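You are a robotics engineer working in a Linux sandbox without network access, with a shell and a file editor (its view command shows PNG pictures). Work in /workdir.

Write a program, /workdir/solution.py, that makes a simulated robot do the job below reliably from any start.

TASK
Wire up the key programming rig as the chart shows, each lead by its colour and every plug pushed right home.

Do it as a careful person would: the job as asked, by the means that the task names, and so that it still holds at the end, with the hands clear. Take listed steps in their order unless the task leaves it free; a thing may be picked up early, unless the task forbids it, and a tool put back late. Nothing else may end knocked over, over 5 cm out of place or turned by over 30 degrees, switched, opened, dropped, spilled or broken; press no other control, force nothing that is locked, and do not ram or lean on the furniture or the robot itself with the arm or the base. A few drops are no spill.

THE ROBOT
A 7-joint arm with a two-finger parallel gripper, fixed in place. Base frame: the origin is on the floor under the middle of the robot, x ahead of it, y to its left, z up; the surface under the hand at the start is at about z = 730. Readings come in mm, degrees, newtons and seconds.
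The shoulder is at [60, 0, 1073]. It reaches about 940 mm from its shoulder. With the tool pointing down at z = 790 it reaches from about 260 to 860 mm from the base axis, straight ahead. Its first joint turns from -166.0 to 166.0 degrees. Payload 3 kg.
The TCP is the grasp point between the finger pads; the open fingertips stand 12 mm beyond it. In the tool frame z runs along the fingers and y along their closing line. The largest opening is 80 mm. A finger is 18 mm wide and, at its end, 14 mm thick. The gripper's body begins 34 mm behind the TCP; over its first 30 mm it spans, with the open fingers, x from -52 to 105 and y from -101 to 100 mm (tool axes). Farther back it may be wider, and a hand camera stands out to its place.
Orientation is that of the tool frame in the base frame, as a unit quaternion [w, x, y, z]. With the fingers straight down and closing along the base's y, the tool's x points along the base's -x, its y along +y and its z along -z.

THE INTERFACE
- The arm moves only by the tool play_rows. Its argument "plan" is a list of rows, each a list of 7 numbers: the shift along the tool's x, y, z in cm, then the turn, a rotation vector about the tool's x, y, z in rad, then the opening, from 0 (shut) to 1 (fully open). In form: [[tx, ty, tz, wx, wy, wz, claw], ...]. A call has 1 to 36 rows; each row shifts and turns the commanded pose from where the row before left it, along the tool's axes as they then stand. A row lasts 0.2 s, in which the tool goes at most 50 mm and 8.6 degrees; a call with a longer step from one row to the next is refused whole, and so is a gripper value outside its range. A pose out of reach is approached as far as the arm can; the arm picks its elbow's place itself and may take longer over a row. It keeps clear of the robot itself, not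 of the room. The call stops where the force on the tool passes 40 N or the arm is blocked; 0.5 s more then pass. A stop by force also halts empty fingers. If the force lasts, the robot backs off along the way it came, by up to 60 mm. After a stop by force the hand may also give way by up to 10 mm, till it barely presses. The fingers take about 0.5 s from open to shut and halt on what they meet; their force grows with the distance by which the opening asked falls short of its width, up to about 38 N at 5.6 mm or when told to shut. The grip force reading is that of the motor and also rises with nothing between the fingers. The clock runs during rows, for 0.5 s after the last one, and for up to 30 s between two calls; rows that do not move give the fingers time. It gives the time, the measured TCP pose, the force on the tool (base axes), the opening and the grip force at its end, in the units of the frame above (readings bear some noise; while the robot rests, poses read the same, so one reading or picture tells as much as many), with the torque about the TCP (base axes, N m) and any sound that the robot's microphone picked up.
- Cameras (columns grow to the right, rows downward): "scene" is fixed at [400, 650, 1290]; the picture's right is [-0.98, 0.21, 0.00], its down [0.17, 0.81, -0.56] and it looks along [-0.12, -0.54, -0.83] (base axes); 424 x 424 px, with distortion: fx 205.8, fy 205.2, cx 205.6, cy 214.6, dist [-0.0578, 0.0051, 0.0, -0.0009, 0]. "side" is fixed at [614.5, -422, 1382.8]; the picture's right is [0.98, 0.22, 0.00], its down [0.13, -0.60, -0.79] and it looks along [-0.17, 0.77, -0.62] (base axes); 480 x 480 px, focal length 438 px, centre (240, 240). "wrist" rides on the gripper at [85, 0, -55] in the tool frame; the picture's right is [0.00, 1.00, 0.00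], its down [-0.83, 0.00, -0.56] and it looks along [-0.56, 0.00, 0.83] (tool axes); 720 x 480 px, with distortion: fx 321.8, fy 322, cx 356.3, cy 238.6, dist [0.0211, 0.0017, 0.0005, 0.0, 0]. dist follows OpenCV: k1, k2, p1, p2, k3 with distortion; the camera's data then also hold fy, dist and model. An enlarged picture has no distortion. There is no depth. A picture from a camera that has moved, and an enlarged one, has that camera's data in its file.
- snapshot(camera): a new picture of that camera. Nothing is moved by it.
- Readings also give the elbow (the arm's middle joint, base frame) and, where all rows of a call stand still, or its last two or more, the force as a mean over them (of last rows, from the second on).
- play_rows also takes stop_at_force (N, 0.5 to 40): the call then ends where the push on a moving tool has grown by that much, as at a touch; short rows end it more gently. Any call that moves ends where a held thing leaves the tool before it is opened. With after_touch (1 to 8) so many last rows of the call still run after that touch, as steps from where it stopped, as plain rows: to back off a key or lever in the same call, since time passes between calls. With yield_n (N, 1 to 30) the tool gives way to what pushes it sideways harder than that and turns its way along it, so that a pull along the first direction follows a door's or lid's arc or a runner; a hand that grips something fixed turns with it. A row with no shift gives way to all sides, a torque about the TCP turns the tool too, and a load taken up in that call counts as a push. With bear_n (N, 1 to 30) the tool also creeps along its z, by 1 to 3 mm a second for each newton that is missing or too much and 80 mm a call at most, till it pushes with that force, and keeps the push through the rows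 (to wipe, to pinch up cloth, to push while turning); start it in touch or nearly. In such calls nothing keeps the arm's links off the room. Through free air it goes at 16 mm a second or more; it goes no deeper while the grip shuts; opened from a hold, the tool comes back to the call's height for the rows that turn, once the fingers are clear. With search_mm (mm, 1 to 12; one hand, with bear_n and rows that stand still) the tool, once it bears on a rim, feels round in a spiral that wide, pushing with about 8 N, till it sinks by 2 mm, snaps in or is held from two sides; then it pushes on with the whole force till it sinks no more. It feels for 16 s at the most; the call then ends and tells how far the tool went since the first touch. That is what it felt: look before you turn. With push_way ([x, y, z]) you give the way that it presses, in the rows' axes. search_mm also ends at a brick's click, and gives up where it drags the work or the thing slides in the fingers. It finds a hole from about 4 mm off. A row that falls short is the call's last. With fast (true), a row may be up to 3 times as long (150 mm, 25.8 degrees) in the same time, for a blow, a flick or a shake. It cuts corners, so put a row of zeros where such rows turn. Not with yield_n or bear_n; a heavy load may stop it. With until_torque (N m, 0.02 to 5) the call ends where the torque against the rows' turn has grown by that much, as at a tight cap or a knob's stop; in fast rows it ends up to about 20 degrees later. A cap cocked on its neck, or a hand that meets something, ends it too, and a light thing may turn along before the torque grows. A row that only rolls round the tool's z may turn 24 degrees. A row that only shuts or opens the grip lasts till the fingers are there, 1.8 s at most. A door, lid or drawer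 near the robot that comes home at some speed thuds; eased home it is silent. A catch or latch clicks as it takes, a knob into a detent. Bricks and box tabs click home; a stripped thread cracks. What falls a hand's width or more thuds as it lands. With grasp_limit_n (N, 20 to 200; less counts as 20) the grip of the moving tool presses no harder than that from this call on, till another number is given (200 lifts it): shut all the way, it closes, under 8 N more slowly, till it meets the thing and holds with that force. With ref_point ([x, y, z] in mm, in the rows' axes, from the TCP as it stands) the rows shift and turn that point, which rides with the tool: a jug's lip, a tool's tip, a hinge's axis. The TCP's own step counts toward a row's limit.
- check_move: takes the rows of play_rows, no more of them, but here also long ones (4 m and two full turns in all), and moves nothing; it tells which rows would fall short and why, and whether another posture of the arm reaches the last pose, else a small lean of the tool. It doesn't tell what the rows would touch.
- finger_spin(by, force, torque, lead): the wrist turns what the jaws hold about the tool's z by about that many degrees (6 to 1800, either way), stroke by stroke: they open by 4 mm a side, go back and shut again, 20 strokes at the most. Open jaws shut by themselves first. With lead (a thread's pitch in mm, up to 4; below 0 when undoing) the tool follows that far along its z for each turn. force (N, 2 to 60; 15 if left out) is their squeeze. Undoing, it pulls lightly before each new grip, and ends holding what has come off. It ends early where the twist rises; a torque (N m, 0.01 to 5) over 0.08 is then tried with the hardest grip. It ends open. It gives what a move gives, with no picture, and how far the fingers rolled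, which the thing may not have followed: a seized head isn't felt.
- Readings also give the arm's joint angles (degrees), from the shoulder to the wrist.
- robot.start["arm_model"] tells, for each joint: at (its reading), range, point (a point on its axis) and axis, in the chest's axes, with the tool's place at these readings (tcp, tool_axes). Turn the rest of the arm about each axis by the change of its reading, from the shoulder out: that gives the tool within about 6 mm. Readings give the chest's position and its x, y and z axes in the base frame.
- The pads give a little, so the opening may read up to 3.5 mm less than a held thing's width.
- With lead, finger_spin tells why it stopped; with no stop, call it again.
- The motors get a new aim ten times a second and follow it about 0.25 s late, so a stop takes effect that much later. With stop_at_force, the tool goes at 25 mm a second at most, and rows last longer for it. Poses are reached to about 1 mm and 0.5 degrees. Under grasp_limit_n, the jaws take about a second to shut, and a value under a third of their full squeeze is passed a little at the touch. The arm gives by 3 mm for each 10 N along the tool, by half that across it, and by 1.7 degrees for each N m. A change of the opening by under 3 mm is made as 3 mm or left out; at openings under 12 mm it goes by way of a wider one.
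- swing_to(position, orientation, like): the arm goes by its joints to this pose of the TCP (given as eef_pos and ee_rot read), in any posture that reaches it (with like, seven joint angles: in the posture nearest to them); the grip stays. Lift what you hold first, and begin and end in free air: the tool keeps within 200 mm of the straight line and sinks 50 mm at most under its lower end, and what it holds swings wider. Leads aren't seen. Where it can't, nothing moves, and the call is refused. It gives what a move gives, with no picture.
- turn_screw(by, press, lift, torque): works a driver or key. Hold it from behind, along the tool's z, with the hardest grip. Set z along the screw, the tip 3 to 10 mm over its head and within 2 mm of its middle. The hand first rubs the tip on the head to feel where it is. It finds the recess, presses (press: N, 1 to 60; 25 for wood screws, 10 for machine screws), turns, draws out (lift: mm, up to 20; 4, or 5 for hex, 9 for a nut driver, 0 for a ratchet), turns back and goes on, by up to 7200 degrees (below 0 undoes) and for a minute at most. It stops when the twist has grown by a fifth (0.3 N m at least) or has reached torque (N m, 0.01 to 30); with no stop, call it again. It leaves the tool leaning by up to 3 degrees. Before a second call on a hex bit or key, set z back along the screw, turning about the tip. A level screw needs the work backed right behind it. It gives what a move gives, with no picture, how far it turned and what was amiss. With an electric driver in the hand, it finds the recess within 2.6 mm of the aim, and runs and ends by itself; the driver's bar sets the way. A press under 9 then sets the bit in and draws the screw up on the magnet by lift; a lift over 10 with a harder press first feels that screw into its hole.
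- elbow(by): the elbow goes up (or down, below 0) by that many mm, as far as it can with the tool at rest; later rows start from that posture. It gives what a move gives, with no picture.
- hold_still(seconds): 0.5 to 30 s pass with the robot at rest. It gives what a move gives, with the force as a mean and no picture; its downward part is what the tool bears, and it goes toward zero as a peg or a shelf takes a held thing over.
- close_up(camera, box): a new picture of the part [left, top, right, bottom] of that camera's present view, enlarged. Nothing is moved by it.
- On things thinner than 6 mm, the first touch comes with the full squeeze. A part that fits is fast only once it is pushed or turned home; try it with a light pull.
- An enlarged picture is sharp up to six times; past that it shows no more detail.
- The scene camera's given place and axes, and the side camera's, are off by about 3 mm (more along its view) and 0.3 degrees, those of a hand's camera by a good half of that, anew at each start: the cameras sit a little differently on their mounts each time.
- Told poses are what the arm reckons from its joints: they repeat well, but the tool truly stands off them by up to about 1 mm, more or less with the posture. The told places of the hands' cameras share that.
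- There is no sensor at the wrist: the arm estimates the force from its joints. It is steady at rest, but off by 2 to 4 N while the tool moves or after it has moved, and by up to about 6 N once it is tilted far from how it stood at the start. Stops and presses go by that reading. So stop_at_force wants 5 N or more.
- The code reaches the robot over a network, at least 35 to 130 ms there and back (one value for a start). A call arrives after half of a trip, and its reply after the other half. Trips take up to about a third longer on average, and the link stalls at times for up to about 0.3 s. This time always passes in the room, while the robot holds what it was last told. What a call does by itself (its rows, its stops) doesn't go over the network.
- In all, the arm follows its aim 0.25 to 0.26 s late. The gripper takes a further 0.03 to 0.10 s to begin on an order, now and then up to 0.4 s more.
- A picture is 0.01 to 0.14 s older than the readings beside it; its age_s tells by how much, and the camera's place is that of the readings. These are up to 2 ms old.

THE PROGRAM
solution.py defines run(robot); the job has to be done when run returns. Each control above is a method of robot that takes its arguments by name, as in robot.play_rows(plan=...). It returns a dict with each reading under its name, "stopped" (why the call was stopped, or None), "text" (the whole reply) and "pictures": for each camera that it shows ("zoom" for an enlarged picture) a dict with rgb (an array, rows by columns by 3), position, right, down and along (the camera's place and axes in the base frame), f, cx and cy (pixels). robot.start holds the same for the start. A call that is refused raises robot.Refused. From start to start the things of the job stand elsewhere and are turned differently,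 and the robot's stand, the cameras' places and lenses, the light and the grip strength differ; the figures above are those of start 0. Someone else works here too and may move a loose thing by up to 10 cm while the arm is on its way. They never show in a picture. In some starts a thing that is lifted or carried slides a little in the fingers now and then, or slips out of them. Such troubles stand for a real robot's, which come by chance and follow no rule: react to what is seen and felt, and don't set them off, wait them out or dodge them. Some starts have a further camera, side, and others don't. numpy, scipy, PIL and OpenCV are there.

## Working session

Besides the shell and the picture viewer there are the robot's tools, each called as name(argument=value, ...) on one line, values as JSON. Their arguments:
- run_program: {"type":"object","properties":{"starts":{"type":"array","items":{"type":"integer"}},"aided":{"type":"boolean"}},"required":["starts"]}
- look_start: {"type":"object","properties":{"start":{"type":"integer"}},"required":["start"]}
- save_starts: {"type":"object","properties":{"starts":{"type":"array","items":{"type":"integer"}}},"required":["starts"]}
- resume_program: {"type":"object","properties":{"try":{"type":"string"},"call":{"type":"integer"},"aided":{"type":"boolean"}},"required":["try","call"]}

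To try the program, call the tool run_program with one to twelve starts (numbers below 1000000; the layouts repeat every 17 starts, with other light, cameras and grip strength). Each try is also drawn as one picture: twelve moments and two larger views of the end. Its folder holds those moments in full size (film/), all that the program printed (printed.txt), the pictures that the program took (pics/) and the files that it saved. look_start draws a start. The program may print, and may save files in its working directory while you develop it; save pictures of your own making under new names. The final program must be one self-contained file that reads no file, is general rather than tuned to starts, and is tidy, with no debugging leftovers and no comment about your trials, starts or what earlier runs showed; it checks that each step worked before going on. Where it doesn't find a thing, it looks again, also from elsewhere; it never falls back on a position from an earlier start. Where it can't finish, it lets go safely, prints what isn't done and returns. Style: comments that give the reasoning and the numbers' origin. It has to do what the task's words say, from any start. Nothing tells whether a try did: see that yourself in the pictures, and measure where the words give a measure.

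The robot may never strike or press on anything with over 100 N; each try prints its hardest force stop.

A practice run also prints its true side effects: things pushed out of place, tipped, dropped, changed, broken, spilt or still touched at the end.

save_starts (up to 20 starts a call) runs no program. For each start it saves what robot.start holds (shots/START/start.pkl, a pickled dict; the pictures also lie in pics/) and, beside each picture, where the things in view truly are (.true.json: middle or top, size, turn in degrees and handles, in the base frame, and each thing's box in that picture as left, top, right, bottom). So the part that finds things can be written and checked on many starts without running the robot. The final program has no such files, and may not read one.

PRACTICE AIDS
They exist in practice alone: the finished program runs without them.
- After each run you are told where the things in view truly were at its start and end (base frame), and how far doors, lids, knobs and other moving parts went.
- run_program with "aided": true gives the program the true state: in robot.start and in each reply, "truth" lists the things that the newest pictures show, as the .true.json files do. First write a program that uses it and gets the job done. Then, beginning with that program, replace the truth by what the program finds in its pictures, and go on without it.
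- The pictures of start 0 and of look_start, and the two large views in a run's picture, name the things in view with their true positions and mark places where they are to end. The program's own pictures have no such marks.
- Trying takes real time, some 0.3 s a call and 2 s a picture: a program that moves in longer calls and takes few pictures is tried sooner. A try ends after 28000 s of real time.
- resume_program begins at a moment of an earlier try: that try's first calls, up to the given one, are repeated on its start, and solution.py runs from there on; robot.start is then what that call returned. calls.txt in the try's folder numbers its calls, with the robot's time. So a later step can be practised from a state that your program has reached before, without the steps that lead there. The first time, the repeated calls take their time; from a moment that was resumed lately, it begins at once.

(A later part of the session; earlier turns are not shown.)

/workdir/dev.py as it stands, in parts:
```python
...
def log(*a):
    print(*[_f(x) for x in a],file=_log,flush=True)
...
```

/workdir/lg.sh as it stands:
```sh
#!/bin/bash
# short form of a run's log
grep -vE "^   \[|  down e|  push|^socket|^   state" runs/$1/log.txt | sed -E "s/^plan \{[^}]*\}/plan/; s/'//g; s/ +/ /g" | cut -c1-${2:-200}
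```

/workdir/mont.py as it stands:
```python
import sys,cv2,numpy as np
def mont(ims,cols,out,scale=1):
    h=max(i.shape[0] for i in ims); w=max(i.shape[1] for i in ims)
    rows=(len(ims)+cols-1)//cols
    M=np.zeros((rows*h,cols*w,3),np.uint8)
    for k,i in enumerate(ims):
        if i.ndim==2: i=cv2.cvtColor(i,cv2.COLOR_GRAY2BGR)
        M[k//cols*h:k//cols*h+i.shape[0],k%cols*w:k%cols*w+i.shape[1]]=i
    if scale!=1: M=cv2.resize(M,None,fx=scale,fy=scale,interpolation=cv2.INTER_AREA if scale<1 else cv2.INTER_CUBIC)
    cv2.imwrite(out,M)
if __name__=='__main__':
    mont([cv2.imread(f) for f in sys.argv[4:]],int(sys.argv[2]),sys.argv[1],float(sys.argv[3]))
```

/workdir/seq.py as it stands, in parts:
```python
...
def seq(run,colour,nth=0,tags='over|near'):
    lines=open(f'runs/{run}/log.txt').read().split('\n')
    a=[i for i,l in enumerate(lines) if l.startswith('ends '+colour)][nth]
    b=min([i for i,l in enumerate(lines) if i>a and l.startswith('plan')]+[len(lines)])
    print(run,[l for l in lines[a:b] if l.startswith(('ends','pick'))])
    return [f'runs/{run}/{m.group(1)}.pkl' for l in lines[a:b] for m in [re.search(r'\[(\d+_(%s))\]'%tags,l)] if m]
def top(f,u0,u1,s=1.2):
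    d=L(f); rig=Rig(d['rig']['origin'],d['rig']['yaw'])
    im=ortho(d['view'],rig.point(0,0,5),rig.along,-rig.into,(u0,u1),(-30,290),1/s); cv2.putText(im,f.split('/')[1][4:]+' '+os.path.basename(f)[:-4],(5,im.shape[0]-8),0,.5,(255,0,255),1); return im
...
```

```bash
cd /workdir && cat src/c_plug.py src/b_rig.py src/bb_chart.py
```

```text
# Length of each lead's metal tips in mm.
TIPS = {"white": 9, "blue": 13, "black": 10, "red": 10, "yellow": 14, "green": 30}
# Half the length, width and height of a plug's body, and the radius of its edges.
BODY, ROUND = np.array([16.0, 8.6, 7.6]), 2.7


def table_colour(view, rig):
    """The median colour of the table in front of the rig, which measures this picture's light."""
    u, d = np.meshgrid(np.arange(-50, 750, 4.0), np.arange(30, 280, 4.0))
    pixels = view.pixel(rig.point(u, d, 0))
    return np.median(sample(view.rgb, pixels)[view.shows(pixels)], 0)


def likeness(rgb, table):
    """For each lead colour, how much each pixel looks like it (0 to 1).

    Log ratios to the table's colour take out exposure and colour cast; each limit lies about
    halfway between the lead's colour and the nearest other one.
    """
    r, g, b = np.moveaxis(np.log((rgb.astype(np.float32) + 10) / (table + 10).astype(np.float32)), -1, 0)

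    def over(value, limit, width):
        return np.clip((value - limit) / width + 0.5, 0, 1)

    grey = over(b - g, 0.11, 0.1) * over(0.48, b - g, 0.1) * over(0.18, np.abs(r - g + 0.15), 0.1)
    return {"red": over(r - g, 0.1, 0.1) * over(r + b - 2 * g, 0.3, 0.2),
            "green": over(g - r, 0.5, 0.3) * over(0.2, b - g, 0.2),
            "blue": over(b - g, 0.5, 0.15),
            "yellow": over(g - b, 0.25, 0.25) * over(0.3, np.abs(r - g), 0.1) * over(g, -0.5, 0.3),
            "white": grey * over(g, -0.2, 0.2),
            "black": grey * over(-0.4, g, 0.2) * over(-0.06, r - g, 0.05)}


class Plug:
    """A plug on the table: its body's middle, the way its tip points, and how well it matched."""

    def __init__(self, colour, middle, yaw, score):
        self.colour, self.middle, self.yaw, self.score = colour, middle, yaw, score

    def near(self, others, distance):
        return [other for other in others if np.linalg.norm(other.middle - self.middle) < distance]

    def among(self, others):
        """Whether its middle lies in one of the others, which makes it a second match of the same plug."""
        return any(np.all(np.abs((self.middle - other.middle) @ spin("z", other.yaw))[:2] < (28, 13)) for other in others)


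def plug_scores(view, like, middles, yaws):
    """How well a plug lying at each pose explains a likeness picture: 1 at best."""
    body = [[x, y, 0] for x in (-14, -9, -3, 3, 9, 14) for y in (-6.5, 0, 6.5)]
    neck = [[x, y, 0] for x, y in ((-19, -2), (-19, 2), (-23, 0), (-27, 0), (-31, 0), (-36, 0))]
    # Just outside the body: x, y and the outward direction.
    rim = np.array([[x, 10.5 * s, 0, s] for x in (-12, -6, 0, 6, 12) for s in (-1, 1)]
                   + [[18, y, 1, 0] for y in (-7, -3, 3, 7)]
                   + [[x, 8 * s, -1, 0] for x in (-19, -26, -33) for s in (-1, 1)])
    axes = spin("z", np.reshape(yaws, (-1, 1)))
    eye = np.einsum("ni,nij->nj", view.o - middles, axes)
    # The outline runs along the foot of the sides that face the camera and along the top of the others.
    level = np.where(eye[:, :2] @ rim[:, 2:].T > 0, -BODY[2], BODY[2]) * 0.8
    around = np.concatenate([np.broadcast_to(rim[:, :2], level.shape + (2,)), level[..., None]], -1)

    def mean(points):
        return sample(like, view.pixel(middles[:, None] + points @ axes.transpose(0, 2, 1))).mean(1)

    return 0.75 * mean(np.array(body, float)) + 0.25 * mean(np.array(neck, float)) - 1.3 * mean(around)


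def settle_plug(view, like, colour, middle, yaws):
    """The best matching plug near `middle`, by a search that narrows in three rounds."""
    for step, turn in ((3, 0), (1.2, 3), (0.4, 1)):
        x, y, yaw = (grid.ravel() for grid in np.meshgrid(*[np.arange(-2, 3) * step] * 2, yaws if turn == 0 else
                                                          yaws + np.arange(-3, 4) * turn))
        middles = middle + np.c_[x, y, 0 * x]
        scores = plug_scores(view, like, middles, yaw)
        middle, yaws = middles[scores.argmax()], yaw[scores.argmax()]
    return Plug(colour, middle, yaws, scores.max())


def tail_score(view, like, plug):
    """How plainly a cord leaves the plug's back, in any direction within 30 degrees."""
    fan = [[plug.middle - 22 * heading(plug.yaw) - length * heading(plug.yaw + turn) for length in range(10, 27, 4)]
           for turn in range(-30, 31, 5)]
    return sample(like, view.pixel(np.array(fan))).mean(1).max()


def thick(mask):
    """The parts of a map that are 9 mm wide or more: plugs and boxes, but not the 4 mm cords."""
    disc = cv2.getStructuringElement(cv2.MORPH_ELLIPSE, (9, 9))
    return cv2.morphologyEx(mask.astype(np.uint8), cv2.MORPH_OPEN, disc) > 0


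class Ground:
    """The table in front of the rig as one hand-camera view shows it, in cells of 1 mm."""

    U, D = np.meshgrid(np.arange(-200, 800.0), np.arange(0, TABLE_EDGE))

    def __init__(self, view, rig):
        self.view, self.rig = view, rig
        self.table = table_colour(view, rig)
        self.likes = likeness(cv2.GaussianBlur(view.rgb, (0, 0), 0.7), self.table)
        self.points = rig.point(self.U, self.D, 5)
        pixels = view.pixel(self.points)
        # The fingers fill the picture from 14.5 degrees below its middle on.
        sight = (self.points - view.o) @ view.M.T
        self.seen = view.shows(pixels) & (sight[..., 1] < 0.258 * sight[..., 2])
        self.maps = {colour: sample(like, pixels) * self.seen for colour, like in self.likes.items()}
        self.busy = np.max(list(self.maps.values()), 0)

    def plugs(self, colour):
        """The plugs of this colour that lie in the view, best match first."""
        # A plug fills a square of 13 mm, of which a cord fills a third; only a box fills one of 41 mm.
        full = cv2.blur(self.maps[colour], (13, 13))
        boxes = cv2.dilate((cv2.blur(self.busy, (41, 41)) > 0.85).astype(np.uint8), np.ones((41, 41)))
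        spots = np.argwhere((full > 0.62) & (boxes == 0))
        full, found, plugs = cv2.blur(full, (11, 11)), [], []
        while len(spots):
            spot = spots[full[tuple(spots.T)].argmax()]
            spots = spots[np.linalg.norm(spots - spot, axis=1) > 12]
            middle = self.rig.point(self.U[tuple(spot)], self.D[tuple(spot)], BODY[2])
            like = self.likes[colour]
            plug = settle_plug(self.view, like, colour, middle, np.arange(0, 360, 15.0))
            # A shiny tip can pass for the neck, but not for the cord.
            reverse = settle_plug(self.view, like, colour, plug.middle, np.array([plug.yaw + 180]))
            found.append(max(plug, reverse, key=lambda plug: plug.score + 0.3 * tail_score(self.view, like, plug)))
        for plug in sorted(found, key=lambda plug: -plug.score):
            ends = [self.cell(plug.middle + x * heading(plug.yaw)) for x in (-30, 0, 12)]
            if plug.score > 0.5 and all(self.seen[end] for end in ends) and not plug.among(plugs):
                plugs.append(plug)
        return plugs

    def room(self, plug=None):
        """How far each cell is from the nearest solid thing other than `plug`; below 0 inside one."""
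        busy = self.busy > 0.5
        if plug is not None:
            x, y, _ = np.moveaxis((self.points - plug.middle) @ spin("z", plug.yaw), -1, 0)
            busy &= (np.abs(y) > BODY[1] + 3) | (np.abs(x) > 30)
        solid = thick(busy).astype(np.uint8)
        # Metal tips take on the colours round them, so they are drawn in from where their plugs lie.
        for other in (other for colour in TIPS for other in self.plugs(colour) if plug is None or not other.among([plug])):
            tip = np.array([[x, y, 0] for x in range(TIPS[other.colour]) for y in range(-2, 3)]) + [BODY[0], 0, 0]
            solid[self.cell(other.middle + tip @ spin("z", other.yaw).T)] = 1
        return cv2.distanceTransform(1 - solid, cv2.DIST_L2, 3) - cv2.distanceTransform(solid, cv2.DIST_L2, 3)

    def cords(self, colour):
        """Points on the cords of this colour, 5 mm apart at most, and the way the cord runs at each."""
        ground = self.maps[colour]
        du, dd = (ndimage.gaussian_filter(ground, 1.2, order=order) for order in ((0, 1), (1, 0)))
        # Doubling the slope's angle makes the two edges of a cord agree.
        across = ndimage.gaussian_filter((du - 1j * dd) ** 2, 4)
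        plain = np.abs(across) > 0.7 * ndimage.gaussian_filter(du ** 2 + dd ** 2, 4)
        ridge = ndimage.gaussian_filter(ground, 1.5)
        on = plain & (ridge > 0.55) & (ridge == ndimage.maximum_filter(ridge, 3)) & ~thick(ground > 0.5)
        return self.points[on], self.rig.yaw + np.degrees(np.angle(across[on])) / 2

    def dark_lines(self):
        """How much darker than its surroundings each cell of a thin line is, as a log ratio."""
        light = sample(np.log(self.view.rgb[..., 1].astype(np.float32) + 10), self.view.pixel(self.points))
        return cv2.morphologyEx(light, cv2.MORPH_BLACKHAT, np.ones((11, 11))) * self.seen

    def cell(self, points):
        u, d, _ = np.moveaxis(self.rig.local(points), -1, 0)
        return (np.clip(np.round(d), 0, len(self.U) - 1).astype(int),
                np.clip(np.round(u - self.U[0, 0]), 0, self.U.shape[1] - 1).astype(int))


def plug_outline(eye, body=BODY):
    """The silhouette of a plug's rounded body from `eye`, as short edges, leaving out where the cord leaves."""
    corners = (body - ROUND) * np.array([[x, y, z] for x in (-1, 1) for y in (-1, 1) for z in (-1, 1)])
    rays = corners - eye
    flat = (rays / -(rays @ eye)[:, None]) @ np.linalg.svd(eye[None])[2][1:].T
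    hull = corners[ConvexHull(flat).vertices]
    sides = np.roll(hull, -1, 0) - hull
    normals = np.cross(sides, hull - eye)
    normals *= np.sign(np.sum(normals * hull, 1, keepdims=True)) / np.linalg.norm(normals, axis=1, keepdims=True)
    marks = []
    for corner, side, normal, before in zip(hull, sides, normals, np.roll(normals, 1, 0)):
        count = int(np.linalg.norm(np.cross(side, eye)) / np.linalg.norm(eye) / 1.5) + 1
        marks += [(corner + side * (k + 0.5) / count, normal) for k in range(count)]
        if normal @ before < 0.7:
            marks += [(corner, normal * share + before * (1 - share)) for share in (0.33, 0.67)]
    core, normal = np.array(marks).transpose(1, 0, 2)
    normal /= np.linalg.norm(normal, axis=1, keepdims=True)
    points = core + ROUND * normal
    along = np.cross(normal, points - eye)
    along *= 0.35 / np.linalg.norm(along, axis=1, keepdims=True)
    free = (points[:, 0] > 0) | (np.abs(points[:, 1]) > 4.6)
    return np.stack([points - along, points + along], 1)[free], core[free]


def any_step(profiles):
    return np.linalg.norm(ndimage.gaussian_filter1d(profiles, 1.2, axis=1, order=1, mode="nearest"), axis=2)


def slopes(view):
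    return [ndimage.gaussian_filter(view.rgb.astype(np.float32), (2, 2, 0), order=order) for order in ((0, 1, 0), (1, 0, 0))]


def outline_scores(view, slope, place, axes, body, shifts):
    """How well a plug's outline lies on the picture's edges (0 to 1), for each of its shifts from a pose."""
    ends, inside = (place + points @ axes.T for points in plug_outline((view.o - place) @ axes, body))
    normal = edge_lines(view, ends, inside)[2]
    pixels = view.pixel(ends.mean(1) + shifts[:, None])
    step = np.linalg.norm(sum(sample(slope[k], pixels) * normal[:, k, None] for k in (0, 1)), axis=2)
    # Edges across the plug are few, but they alone tell where it is along its length.
    weight = 1 + 2 * np.abs(normal[:, 1])
    return (step / (step + 4)) @ weight / weight.sum()


def fit_held(views, place, axes, body):
    """The pose of a plug between the pads, near the given one, and the share of its outline that shows.

    The views and the pose are in the tool frame. The plug's edges stay put from view to view and
    those of the background do not. The pads leave the plug free only to slide and tip in their
    plane, so that plane is searched first.
    """
    shifts = np.array(list(product(np.arange(-10, 10.1, 0.5), (-0.3, 0, 0.3), np.arange(-7, 7.1, 0.5)))) @ axes.T
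    pictures, best = [(view, slopes(view)) for view in views], []
    for tip in np.arange(-24, 25, 2):
        turned = axes @ spin("y", tip)
        score = np.mean([outline_scores(*picture, place, turned, body, shifts) for picture in pictures], 0)
        best.append((score.max() - abs(tip) / 1000, place + shifts[score.argmax()], turned))
    _, place, axes = max(best, key=lambda entry: entry[0])
    place, axes, misses = fit_outline(views, lambda eye: plug_outline(eye, body), place, axes, [0.7, 0.4, 0.3],
                                      [3, 3, 3, 0.3, 6, 0.3], any_step)
    return place, axes, np.mean(misses < 0.2)


def colour_shares(view, table, middle, axes):
    """How much a plug at this pose looks like each lead colour, on its top or its back: either may glare."""
    faces = np.array([list(product((-8, -4, 0, 4, 8), (-4, -2, 2, 4), [BODY[2]])),
                      list(product([-BODY[0]], (-7, -6, 6, 7), (-4, -2, 0, 2, 4)))])
    likes = likeness(sample(view.rgb, view.pixel(middle + faces @ axes.T)), table)
    return {colour: like.mean(1).max() for colour, like in likes.items()}


# A plug that is right home has its middle this far from the front of its case.
HOME = 15


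def fit_seated(view, rig, socket, colour):
    """How far a plug stands out from being home in a socket; None if no plug of this colour is in it."""
    outs = np.array(list(product(np.arange(-3, TIPS[colour] + 3, 0.25), np.arange(-1, 1.1, 0.25))))
    home, axes = rig.point(SOCKETS[socket], HOME, SOCKET_HEIGHT), spin("z", rig.yaw)
    scores = outline_scores(view, slopes(view), home, axes, BODY, outs @ [-rig.into, rig.along])
    out = outs[scores.argmax(), 0]
    share = colour_shares(view, table_colour(view, rig), home - out * rig.into, axes)[colour]
    log("  seated", socket, "out", out, "score", scores.max(), "colour", share)  # DEV
    return out if scores.max() > 0.4 and share > 0.3 else None


def case_hues(rgb):
    """Three layers that are 1 where a picture is plainly blue, red or green."""
    r, g, b = cv2.split(rgb.astype(np.float32) + 8)
    return np.stack([(b > 1.35 * r) & (b > 1.1 * g), (r > 1.55 * g) & (r > 1.55 * b),
                     (g > 1.2 * r) & (g > 1.1 * b)], -1).astype(np.float32)


def guess_rig(views):
    """The rig to about 20 mm, from its blue, red and green cases in a row, and a score: 0.25 or more if it is in view."""
    cell = 10
    x, y = np.meshgrid(np.arange(-1000, 1100, cell), np.arange(-1000, 1000, cell))
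    points = np.stack([x, y, np.full(x.shape, TABLE + 65)], -1).astype(float)
    total, seen = np.zeros(x.shape + (3,), np.float32), np.zeros(x.shape, np.float32)
    for view in views:
        pixels = view.pixel(points)
        total += sample(case_hues(view.rgb), pixels)
        seen += view.shows(pixels)
    share = total / np.maximum(seen, 1)[..., None]
    share[np.hypot(x - SHOULDER[0], y) > 930] = 0
    share = cv2.GaussianBlur(share, (0, 0), 2)
    guesses = []
    for yaw in range(0, 360, 3):
        def at(hue, along):
            shift = (along * heading(yaw - 90) + 30 * heading(yaw)) / cell
            return cv2.warpAffine(share[..., hue], np.array([[1, 0, -shift[0]], [0, 1, -shift[1]]]), x.shape[::-1])
        score = np.cbrt((at(0, 82) + at(0, 142)) * (at(1, 321) + at(1, 381)) * at(2, 565) / 4)
        score *= np.maximum(0, 1 - 2 * (at(0, 231) + at(1, 231) + at(1, 473)))
        best = np.unravel_index(score.argmax(), score.shape)
        guesses.append((Rig(np.array([x[best], y[best], TABLE], float), yaw), score[best]))
    return max(guesses, key=lambda guess: guess[1])


# The rig's sockets from left to right: mm along its front, measured from the first.
SOCKETS = np.array([0, 70, 112, 154, 210.4, 252.4, 308.9, 350.9, 392.9, 452.1, 494.1, 565.2])
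SOCKET_HEIGHT = 42.4
# The table ends this far in front of the rig.
TABLE_EDGE = 280


class Rig:
    """The rig's frame: `u` along its front from the first socket, `d` out from it, `h` over the table."""

    def __init__(self, origin, yaw):
        self.origin, self.yaw = origin, yaw
        self.along, self.into = heading(yaw - 90), heading(yaw)

    def point(self, u, d, h):
        return self.origin + np.multiply.outer(u, self.along) - np.multiply.outer(d, self.into) + np.multiply.outer(h, UP)

    def local(self, points):
        return (points - self.origin) @ np.array([self.along, -self.into, UP]).T


def plate_pixels(view):
    """Middles of the socket plates: light convex patches with one dark hole in the centre."""
    light, middles = view.rgb.min(2), []
    for level in range(50, 230, 10):
        outlines, tree = cv2.findContours((light > level).astype(np.uint8), cv2.RETR_CCOMP, cv2.CHAIN_APPROX_NONE)
        for outline, (_, _, child, parent) in zip(outlines, [] if tree is None else tree[0]):
            if parent >= 0 or child < 0 or tree[0][child][0] >= 0:
                continue
            plate, hole = cv2.moments(outline), cv2.moments(outlines[child])
            area = plate["m00"]
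            if area < 150 or not 0.02 < hole["m00"] / area < 0.4 or area < 0.93 * cv2.contourArea(cv2.convexHull(outline)):
                continue
            centre, middle = (np.array([m["m10"], m["m01"]]) / m["m00"] for m in (plate, hole))
            if np.linalg.norm(centre - middle) < 0.08 * np.sqrt(area):
                middles.append(middle)
    middles, result = np.array(middles).reshape(-1, 2), []
    while len(middles):
        same = np.linalg.norm(middles - middles[0], axis=1) < 4
        result.append(middles[same].mean(0))
        middles = middles[~same]
    return np.array(result).reshape(-1, 2)


def fit_rig(views, guess):
    """The rig whose sockets lie on the sight lines to the plates, or None if too few do."""
    lines = [(view.o, ray) for view in views for pixel in plate_pixels(view) for ray in view.rays(pixel)]
    if len(lines) < 12:
        return None
    eyes, rays = np.array(lines).transpose(1, 0, 2)

    def gaps(x):
        to = Rig(x[:3], x[3]).point(SOCKETS, 0, SOCKET_HEIGHT)[None] - eyes[:, None]
        across = np.cross(to, rays[:, None])
        return across[np.arange(len(eyes)), np.linalg.norm(across, axis=2).argmin(1)]

    # The guess may be 20 mm and some degrees off, which is half the sockets' pitch: try several starts.
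    starts = [np.r_[Rig(guess.point(282 + u, d, 0), guess.yaw + turn).point(-282, 0, 0), guess.yaw + turn]
              for u in range(-40, 41, 8) for d in range(-40, 41, 10) for turn in range(-9, 10, 3)]
    starts.sort(key=lambda x: np.minimum(np.linalg.norm(gaps(x), axis=1), 12).sum())
    fits = [least_squares(lambda x: gaps(x).ravel(), x, loss="cauchy", f_scale=1.5) for x in starts[:6]]
    best = min(fits, key=lambda fit: fit.cost).x
    return Rig(best[:3], best[3]) if np.sum(np.linalg.norm(gaps(best), axis=1) < 2.5) >= 12 else None


def pad_edges(side, opening):
    """Where a dark pad meets its white finger, in the tool frame, and points on the white side."""
    y = side * (opening / 2 + 8.3)
    ends = [[[10.85, y, z], [10.85, y, z + 4]] for z in (-5, -0.5)] + [[[x, y, -6.5], [x - 4, y, -6.5]] for x in (9.1, 4.6)]
    return np.array(ends, float), np.array([[10.85, y + 3 * side, -0.5]] * 2 + [[6, y + 3 * side, -9.5]] * 2, float)


def calibrate(arm):
    """Finds how the hand camera sits on its mount from its view of the open fingers."""
    arm.mount_error = np.zeros(3)
    shapes = {}
    for side in (-1, 1):
        view = arm.look(arm.place + arm.axes @ [9, side * 49, 3], 4)
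        view.o, view.M = CAMERA_PLACE, CAMERA_AXES
        shapes[view] = pad_edges(side, arm.state["opening"])
    shift, _, misses = fit_outline(list(shapes), shapes, np.zeros(3), np.eye(3), [7, 2, 0.7], [20] * 3 + [0.01] * 3)
    if misses.mean() < 0.2:
        arm.mount_error = -shift
    return misses.mean() < 0.2


def fit_socket(view, rig, socket):
    """Where a close view shows a socket, from the edges of its 24 x 22 mm plate; None if it doesn't."""
    sides = [[[0, 12 * s, z], [0, 12 * s, z + 4]] for s in (-1, 1) for z in (-8, -4, 0, 4)]
    sides += [[[0, y, 11 * s], [0, y + 4, 11 * s]] for s in (-1, 1) for y in (-8, -4, 0, 4)]
    plate = {view: (np.array(sides, float), np.zeros((len(sides), 3)))}
    place, _, misses = fit_outline([view], plate, rig.point(SOCKETS[socket], 0, SOCKET_HEIGHT), spin("z", rig.yaw),
                                   [2.5, 1, 0.6], [0.4, 3, 3, 0.1, 0.1, 0.1])
    return place if np.mean(misses < 0.3) > 0.6 else None


# The chart's line colours, as log ratios of red, green and blue to its paper.
INKS = {"white": (0, 0, 0), "black": (-1.1, -1.1, -1.0), "blue": (-1.0, -0.7, 0), "red": (-0.1, -1.0, -1.0),
        "green": (-1.0, -0.35, -0.8), "yellow": (0, -0.1, -1.0)}


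def read_chart(view, rig, width):
    """For each colour the two sockets that the chart joins, counted from the left; None if it isn't clear.

    The chart draws the cases in the rig's order, with a line of `width` pixels leaving each
    socket. Every picture row that cuts twelve such lines, two of each colour, casts a vote.
    """
    # The hand camera sees the chart upside down, so the cases come below the lines.
    rgb = view.rgb[:, ::1 if view.M[0] @ rig.along > 0 else -1].astype(np.float32)
    light = cv2.blur(np.log(rgb + 10), (1, 3))
    below = cv2.blur(case_hues(rgb), (3, round(10 * width)), anchor=(1, 0))
    cols, rows = np.meshgrid(np.arange(light.shape[1]), np.arange(0, light.shape[0], 2))
    votes = Counter()
    # The chart may stand a few degrees askew.
    for slope in (-0.06, -0.03, 0, 0.03, 0.06):
        pixels = np.stack([cols, rows + slope * (cols - cols.mean())], -1)
        cut = sample(light, pixels)
        paper = cv2.morphologyEx(cut, cv2.MORPH_CLOSE, np.ones((1, 2 * round(width) + 1)))
        # A white line shows only by its dark rims, which the closing joins.
        inked = cv2.morphologyEx(((paper - cut).max(2) > 0.12).astype(np.uint8), cv2.MORPH_CLOSE, np.ones((1, round(width) | 1)))
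        for marks, ratios, line, cases in zip(inked, cut - paper, cut, sample(below, pixels)):
            runs = np.flatnonzero(np.diff(marks, prepend=0, append=0)).reshape(-1, 2)
            # A line has the same paper on both sides, which the chart's edge has not.
            middles = [(start + end) // 2 for start, end in runs if 0.7 * width < end - start < 1.9 * width
                       and np.abs(line[max(start - 2, 0)] - line[min(end + 1, len(line) - 1)]).max() < 0.12]
            names = [min(INKS, key=lambda name: np.linalg.norm(ratios[middle] - INKS[name])) for middle in middles]
            for first in range(len(middles) - 11):
                places, twelve = np.array(middles[first:first + 12]), names[first:first + 12]
                # Sockets 2 to 4 are on the blue case and 7 to 9 on the red one: this rules out a miscount.
                counted = min(cases[places[1:4], 0].min(), cases[places[6:9], 1].min()) > 0.15
                if counted and np.diff(places).max() < 2.2 * np.diff(places).min() and sorted(twelve) == sorted(2 * list(INKS)):
                    votes[tuple(twelve)] += 1
    ranked = votes.most_common(2) + [((), 0)] * 2
    log("chart", [(" ".join(n[:3] for n in k), v) for k, v in ranked[:2]])  # DEV
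    if ranked[0][1] < 10 + 4 * ranked[1][1]:
        return None
    return {colour: tuple(k for k, name in enumerate(ranked[0][0]) if name == colour) for colour in INKS}
```

```bash
cd /workdir && cat x_roll.py ov.py seq.py dv.py; ls runs | tail -20
```

```text
def run(robot):
    job = Job(robot); arm = job.arm
    if robot.start["time"] > 900:
        job.rig = rig = Rig(np.array([279.4, 564.6, 729.9]), 45.05); arm.mount_error = np.array([0.5, -1.9, 0.8]); c, k = "white", 1
    else:
        job.rig = rig = Rig(np.array([386, 530.8, 730]), 45.0); arm.mount_error = np.array([0.2, -0.5, -0.8]); c, k = "blue", 6
    job.last_place = 715
    job.wiring = {'white': (0, 1), 'black': (2, 4), 'blue': (3, 6), 'red': (5, 7), 'green': (8, 9), 'yellow': (10, 11)}
    job.seated = set(range(12)) - {k}
    for lean, height in ((255, -40), (270, -40), (275, -70), (275, 0)):
        job.survey([60 if k == 1 else 250])
        try:
            job.bring(job.loose_plugs(c)[0], k, SOCKETS[k])
            print("seated"); return
        except Trouble as t:
            print(t, arm.state["opening"], "next", lean, height)
            if "side" in str(t): job.turn_over(lean, height)
            else: job.get_clear()
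# montage of dumps matching patterns: ov.py RUN cols scale pattern...
from dv import *
fs=sorted(f for p in sys.argv[4:] for f in glob.glob(f'runs/{sys.argv[1]}/*{p}*.pkl'))
ims=[]
for f in fs:
    im=bgr(L(f)['view']); cv2.putText(im,f.split('/')[-2][4:]+' '+os.path.basename(f)[:-4],(5,470),0,.9,(255,0,255),2); ims.append(im)
mont(ims,int(sys.argv[2]),'v/a.png',float(sys.argv[3]))
# pictures between the nth "ends COLOUR" and the next plan: seq.py RUN COLOUR nth [tags]
from dv import *
import re
def seq(run,colour,nth=0,tags='over|near'):
    lines=open(f'runs/{run}/log.txt').read().split('\n')
    a=[i for i,l in enumerate(lines) if l.startswith('ends '+colour)][nth]
    b=min([i for i,l in enumerate(lines) if i>a and l.startswith('plan')]+[len(lines)])
    print(run,[l for l in lines[a:b] if l.startswith(('ends','pick'))])
    return [f'runs/{run}/{m.group(1)}.pkl' for l in lines[a:b] for m in [re.search(r'\[(\d+_(%s))\]'%tags,l)] if m]
def top(f,u0,u1,s=1.2):
    d=L(f); rig=Rig(d['rig']['origin'],d['rig']['yaw'])
    im=ortho(d['view'],rig.point(0,0,5),rig.along,-rig.into,(u0,u1),(-30,290),1/s); cv2.putText(im,f.split('/')[1][4:]+' '+os.path.basename(f)[:-4],(5,im.shape[0]-8),0,.5,(255,0,255),1); return im
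if __name__=='__main__':
    ims=[]
    for run,c,u in (('017_start2','yellow',530),('017_start6','yellow',530),('017_start1','yellow',530),('017_start7','yellow',530),('017_start7','white',60),('017_start6','white',60),('017_start7','green',430),('017_start6','green',430)):
        fs=seq(run,c,0,'over'); ims.append(top(fs[0],u-160,u+160))
    mont(ims,4,'v/a.png',1)
import pickle,cv2,sys,glob,json,os,numpy as np
from mont import mont
np.set_printoptions(suppress=True,precision=2,linewidth=170)
_src=''.join(open(f).read() for f in sorted(glob.glob('/workdir/src/*.py')))
open('/workdir/core.py','w').write(_src)
from core import *
import core
core.log=lambda *a: None
WIRING={'white': (0, 1), 'black': (2, 4), 'blue': (3, 6), 'red': (5, 7), 'green': (8, 9), 'yellow': (10, 11)}
def L(f):
    d=pickle.load(open(f,'rb'))
    if 'v' in d:
        v=View.__new__(View); v.__dict__.update(d['v']); d['view']=v
    elif 'pic' in d: d['view']=View(d['pic'])
    return d
def PV(f):
    p=json.load(open(f[:-4]+'.json')); p['rgb']=np.ascontiguousarray(cv2.imread(f)[...,::-1]); return View(p)
def bgr(v): return np.ascontiguousarray(v.rgb[...,::-1])
def ortho(v,o,a,b,ar,br,res):
    A,B=np.meshgrid(np.arange(*ar,res),np.arange(*br,res))
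    return sample(v.rgb,v.pixel(o+A[...,None]*a+B[...,None]*b))[...,::-1].copy()
if __name__=='__main__':
    mont([bgr(L(f'{sys.argv[1]}/{t}.pkl')['view']) for t in sys.argv[4:]],int(sys.argv[2]),'v/a.png',float(sys.argv[3]))
014_start3
014_start7
015_start1
015_start6
015_start7
016_start1
016_start2
016_start3
016_start4
016_start6
016_start7
017_start1
017_start2
017_start6
017_start7
018_start2
019_start2
020_start2
021_start1
022_start2
```

```bash
cd /workdir && ls runs/022_start2 | head -50; ./lg.sh 022_start2 | grep -vE "swing e|resync|^held" | head -40; python3 ov.py 022_start2 3 0.6 scene near
```

```text
001_over.pkl
002_near.pkl
003_h0.pkl
004_scene.pkl
005_over.pkl
006_near.pkl
007_over.pkl
008_near.pkl
009_near.pkl
010_over.pkl
011_near.pkl
calls.txt
film
film.png
log.txt
pics
printed.txt
solution.py
pick white [ 58.5 202.5 7.6] -44.05 1.0 cost 0.0 twist 0.0 open 27.2 pitch 10
 top e [ 0.6 0. -0.6] F [-0.1, 0.2, -3.1] o 15.1 32.0 j [72, 5, -2, 121, -6, 46, 29] []
pick white [ 12.7 213.4 7.6] -33.05 0.8 cost 0.0 twist 0.0 open 27.2 pitch 10
 snag e [ 0.1 -0.3 -0.1] F [0.6, 1.4, -1.6] o 21.2 32.0 j [98, 26, -20, 150, -32, 2, 100] []
pick white [ 15.4 213.6 7.6] -33.05 0.85 cost 0.0 twist 0.0 open 27.2 pitch 10
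tug white [ -4. 241. 5.] 126.63 cost 0.17 from target 2.05
 cord e [-0.1 -0. 0.1] F [0.6, 0.8, 2.6] o 5.0 31.6 j [72, 24, 9, 152, 4, 4, -94] []
pick white [ 38.7 231.3 7.6] -44.05 0.85 cost 0.0 twist 0.0 open 27.2 pitch 10
 snag e [ 0.4 0. -0.3] F [0.7, -1.3, 0.5] o 21.6 31.7 j [97, 24, -21, 154, -41, 2, 118] []
```

View /workdir/v/a.png

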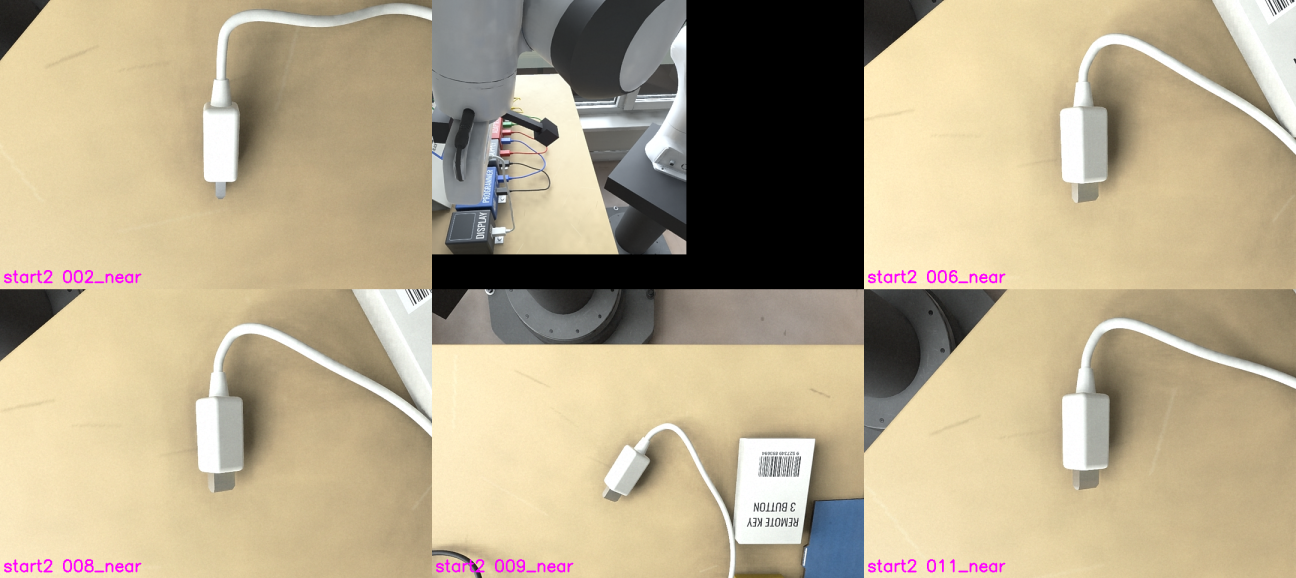

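```bash
cd /workdir && for r in 017_start1 017_start2 017_start6 017_start7 016_start1 016_start2 016_start3; do echo $r $(stat -c %y runs/$r/log.txt) $(grep -o 'real [0-9]*' runs/$r/log.txt | tail -1) $(tail -1 runs/$r/calls.txt | cut -c1-60); done; ./lg.sh 017_start2 160 | grep -vE "swing e|resync|^held|truth|seated" | head -70
```

```text
017_start1 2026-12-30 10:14:38.748021421 +0000 real 1127 680 995.9 s play_rows
017_start2 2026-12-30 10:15:50.311056809 +0000 real 1210 734 998.8 s play_rows
017_start6 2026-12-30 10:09:46.164889035 +0000 real 845 462 673.5 s play_rows
017_start7 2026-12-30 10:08:41.078065809 +0000 real 781 440 649.1 s play_rows
016_start1 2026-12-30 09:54:59.454102707 +0000 real 11 13 11.6 s close_up
016_start2 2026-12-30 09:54:52.838103004 +0000 real 11 13 11.1 s close_up
016_start3 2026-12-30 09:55:01.446102618 +0000 real 11 13 12.6 s close_up
guess [280. 560. 730.] 45 0.68
rig [279.4 564.6 729.9] 45.05 True [ 0.5 -1.9 0.8] last 715
chart [[whi whi bla blu bla red blu red gre gre yel yel, 66], [, 0]]
plan 57.68 [[red, 630.0], [yellow, None], [blue, 330.0], [green, None], [white, None], [black, None], [blue, None], [red, None]]
ends red first 1 goal 655.0 landing None
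pick red [558. 174.3 7.6] -1.05 1.0 cost 0.0 twist 0.0 open 27.2 pitch 10
pick red [517.1 162.7 7.6] 55.95 1.0 cost 0.0 twist 0.0 open 27.2 pitch 10
plan 28.76 [[yellow, None], [blue, 330.0], [green, None], [white, None], [black, None], [blue, None], [red, None]]
ends yellow first 0 goal 494.1 landing 556.1
pick yellow [309.3 54.2 7.6] -26.05 1.0 cost 1.0 twist 10.0 open 30.64 pitch 10
pick yellow [578.1 149.3 7.6] -47.05 1.0 cost 0.99 twist 0.0 open 27.2 pitch 10
plan 28.78 [[blue, 330.0], [green, None], [white, None], [black, None], [blue, None], [red, None]]
ends blue first 0 goal 305.0 landing None
pick blue [408.3 81.8 7.6] -15.05 1.0 cost 0.0 twist 0.0 open 27.2 pitch 10
pick blue [441. 97.6 7.6] -31.05 1.0 cost 0.0 twist 0.0 open 27.2 pitch 10
plan 0.0 [[green, None], [white, None], [black, None], [blue, None], [red, None]]
ends green first 0 goal 392.9 landing 454.9
pick green [-40. 93.4 7.6] -14.05 1.0 cost 0.48 twist 0.0 open 27.2 pitch 10
pick green [470.8 152.7 7.6] -54.05 1.0 cost 0.0 twist 0.0 open 27.2 pitch 10
TROUBLE the green plug does not go into socket 10
pick green [459.7 89.9 7.6] -51.05 1.0 cost 3.0 twist 30.0 open 40.25 pitch 10
plan 0.0 [[white, None], [black, None], [blue, None], [red, None]]
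ends white first 0 goal 0.0 landing 62.0
pick white [207.6 106.5 7.6] 3.95 1.0 cost 0.0 twist 0.0 open 27.2 pitch 10
pick white [ 70.7 156.3 7.6] -46.05 1.0 cost 1.88 twist 0.0 open 27.2 pitch 10
TROUBLE the white plug lies on its side
pick white [ 65.1 152. 7.6] -46.05 1.0 cost 0.94 twist 0.0 open 27.2 pitch 10
TROUBLE the white plug lies on its side
pick white [ 55.7 149. 7.6] -34.05 1.0 cost 0.0 twist 0.0 open 27.2 pitch 10
TROUBLE the white plug lies on its side
pick white [ 61.3 148.8 7.6] -33.05 1.0 cost 0.59 twist 0.0 open 27.2 pitch 10
TROUBLE the white plug lies on its side
plan 0.0 [[black, None], [blue, None], [red, None]]
ends black first 1 goal 210.4 landing None
pick black [157.7 79.5 7.6] -11.05 0.97 cost 0.0 twist 0.0 open 27.2 pitch 10
pick black [117.4 62.1 7.6] 33.95 0.74 cost 4.0 twist -30.0 open 40.25 pitch 10
plan 0.0 [[blue, None], [red, None]]
ends blue first 0 goal 154.0 landing None
pick blue [305. 93.5 7.6] 2.95 1.0 cost 0.02 twist 0.0 open 27.2 pitch 10
pick blue [307.8 98.4 7.6] -59.05 1.0 cost 3.0 twist 20.0 open 34.86 pitch 10
plan 0 [[red, None]]
ends red first 1 goal 350.9 landing 260.9
pick red [653. 94.9 7.6] -5.05 1.0 cost 0.0 twist 0.0 open 27.2 pitch 10
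pick red [252. 156.4 7.6] 56.95 1.0 cost 0.28 twist 0.0 open 27.2 pitch 10
pick white [ 57.6 170. 7.6] -38.05 1.0 cost 0.0 twist 0.0 open 27.2 pitch 10
TROUBLE the white plug lies on its side
pick white [ 64.4 195.1 7.6] -45.05 1.0 cost 0.0 twist 0.0 open 27.2 pitch 10
TROUBLE the white plug lies on its side
pick white [ 68.4 198.7 7.6] -45.05 1.0 cost 0.0 twist 0.0 open 27.2 pitch 10
TROUBLE the white plug lies on its side
pick white [ 54.1 200.9 7.6] -44.05 1.0 cost 0.0 twist 0.0 open 27.2 pitch 10
TROUBLE the white plug lies on its side
pick white [ 57.4 203.7 7.6] -44.05 1.0 cost 0.0 twist 0.0 open 27.2 pitch 10
TROUBLE the white plug lies on its side
pick white [ 41.8 201.7 7.6] -41.05 1.0 cost 0.0 twist 0.0 open 27.2 pitch 10
TROUBLE the white plug lies on its side
pick white [ 47.5 199.5 7.6] -39.05 1.0 cost 0.0 twist 0.0 open 27.2 pitch 10
TROUBLE what the fingers found is not the white plug
pick white [ 49.4 200.2 7.6] -40.05 1.0 cost 0.0 twist 0.0 open 27.2 pitch 10
TROUBLE what the fingers found is not the white plug
END [0, 2, 3, 4, 5, 6, 7, 8, 9, 10, 11] {white: 12, blue: 0, black: 0, red: 0, yellow: 0, green: 1} []
```

```bash
cd /workdir && cat > t30.py <<'E'
from seq import *
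ims=[]
for run,c,u in (('017_start2','white',60),('017_start7','white',60),('017_start6','white',60),('017_start1','white',60),('017_start2','blue',250),('017_start7','blue',250),('017_start6','blue',250),('017_start1','blue',250)):
    n=sum(l.startswith('ends '+c) for l in open(f'runs/{run}/log.txt'))
    fs=seq(run,c,n-1,'over'); ims.append(top(fs[0],u-160,u+160))
mont(ims,4,'v/a.png',1)
E
python3 t30.py | cut -c1-250
```

```text
017_start2 ['ends white first 0 goal 0.0 landing 62.0', 'pick white [207.6 106.5   7.6] 3.95 1.0 cost 0.0 twist 0.0 open 27.2 pitch 10', 'pick white [ 70.7 156.3   7.6] -46.05 1.0 cost 1.88 twist 0.0 open 27.2 pitch 10', 'pick white [ 65.1 152.    7.
017_start7 ['ends white first 1 goal 70.0 landing 8.0', 'pick white [258.3  69.8   7.6] -9.97 1.0 cost 0.0 twist 0.0 open 27.2 pitch 10', 'pick white [-40.7 137.4   7.6] 58.03 1.0 cost 0.0 twist 0.0 open 27.2 pitch 10']
017_start6 ['ends white first 1 goal 70.0 landing 8.0', 'pick white [250.5 126.8   7.6] -27.06 0.97 cost 0.0 twist 0.0 open 27.2 pitch 10', 'pick white [-36.6 128.    7.6] 59.94 1.0 cost 0.0 twist 0.0 open 27.2 pitch 10']
017_start1 ['ends white first 1 goal 70.0 landing 8.0', 'pick white [241.6 138.7   7.6] 6.0 1.0 cost 7.88 twist 30.0 open 37.25 pitch 10', 'pick white [-32.  115.6   7.6] 57.0 1.0 cost 0.0 twist 0.0 open 27.2 pitch 10']
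017_start2 ['ends blue first 0 goal 154.0 landing None', 'pick blue [305.   93.5   7.6] 2.95 1.0 cost 0.02 twist 0.0 open 27.2 pitch 10', 'pick blue [307.8  98.4   7.6] -59.05 1.0 cost 3.0 twist 20.0 open 34.86 pitch 10']
017_start7 ['ends blue first 0 goal 154.0 landing None', 'pick blue [304.9  93.8   7.6] 3.03 1.0 cost 0.17 twist 0.0 open 27.2 pitch 10', 'pick blue [306.1  96.6   7.6] -58.97 1.0 cost 5.08 twist 20.0 open 31.86 pitch 10']
017_start6 ['ends blue first 0 goal 154.0 landing None', 'pick blue [303.   93.9   7.6] 2.94 1.0 cost 0.01 twist 0.0 open 27.2 pitch 10', 'pick blue [302.6  99.    7.6] -59.06 1.0 cost 7.29 twist 30.0 open 40.25 pitch 10']
017_start1 ['ends blue first 0 goal 154.0 landing None', 'pick blue [302.  121.6   7.6] 13.0 1.0 cost 0.02 twist 0.0 open 27.2 pitch 10', 'pick blue [232.  138.8   7.6] -91.0 1.0 cost 2.0 twist -20.0 open 34.86 pitch 10']
```

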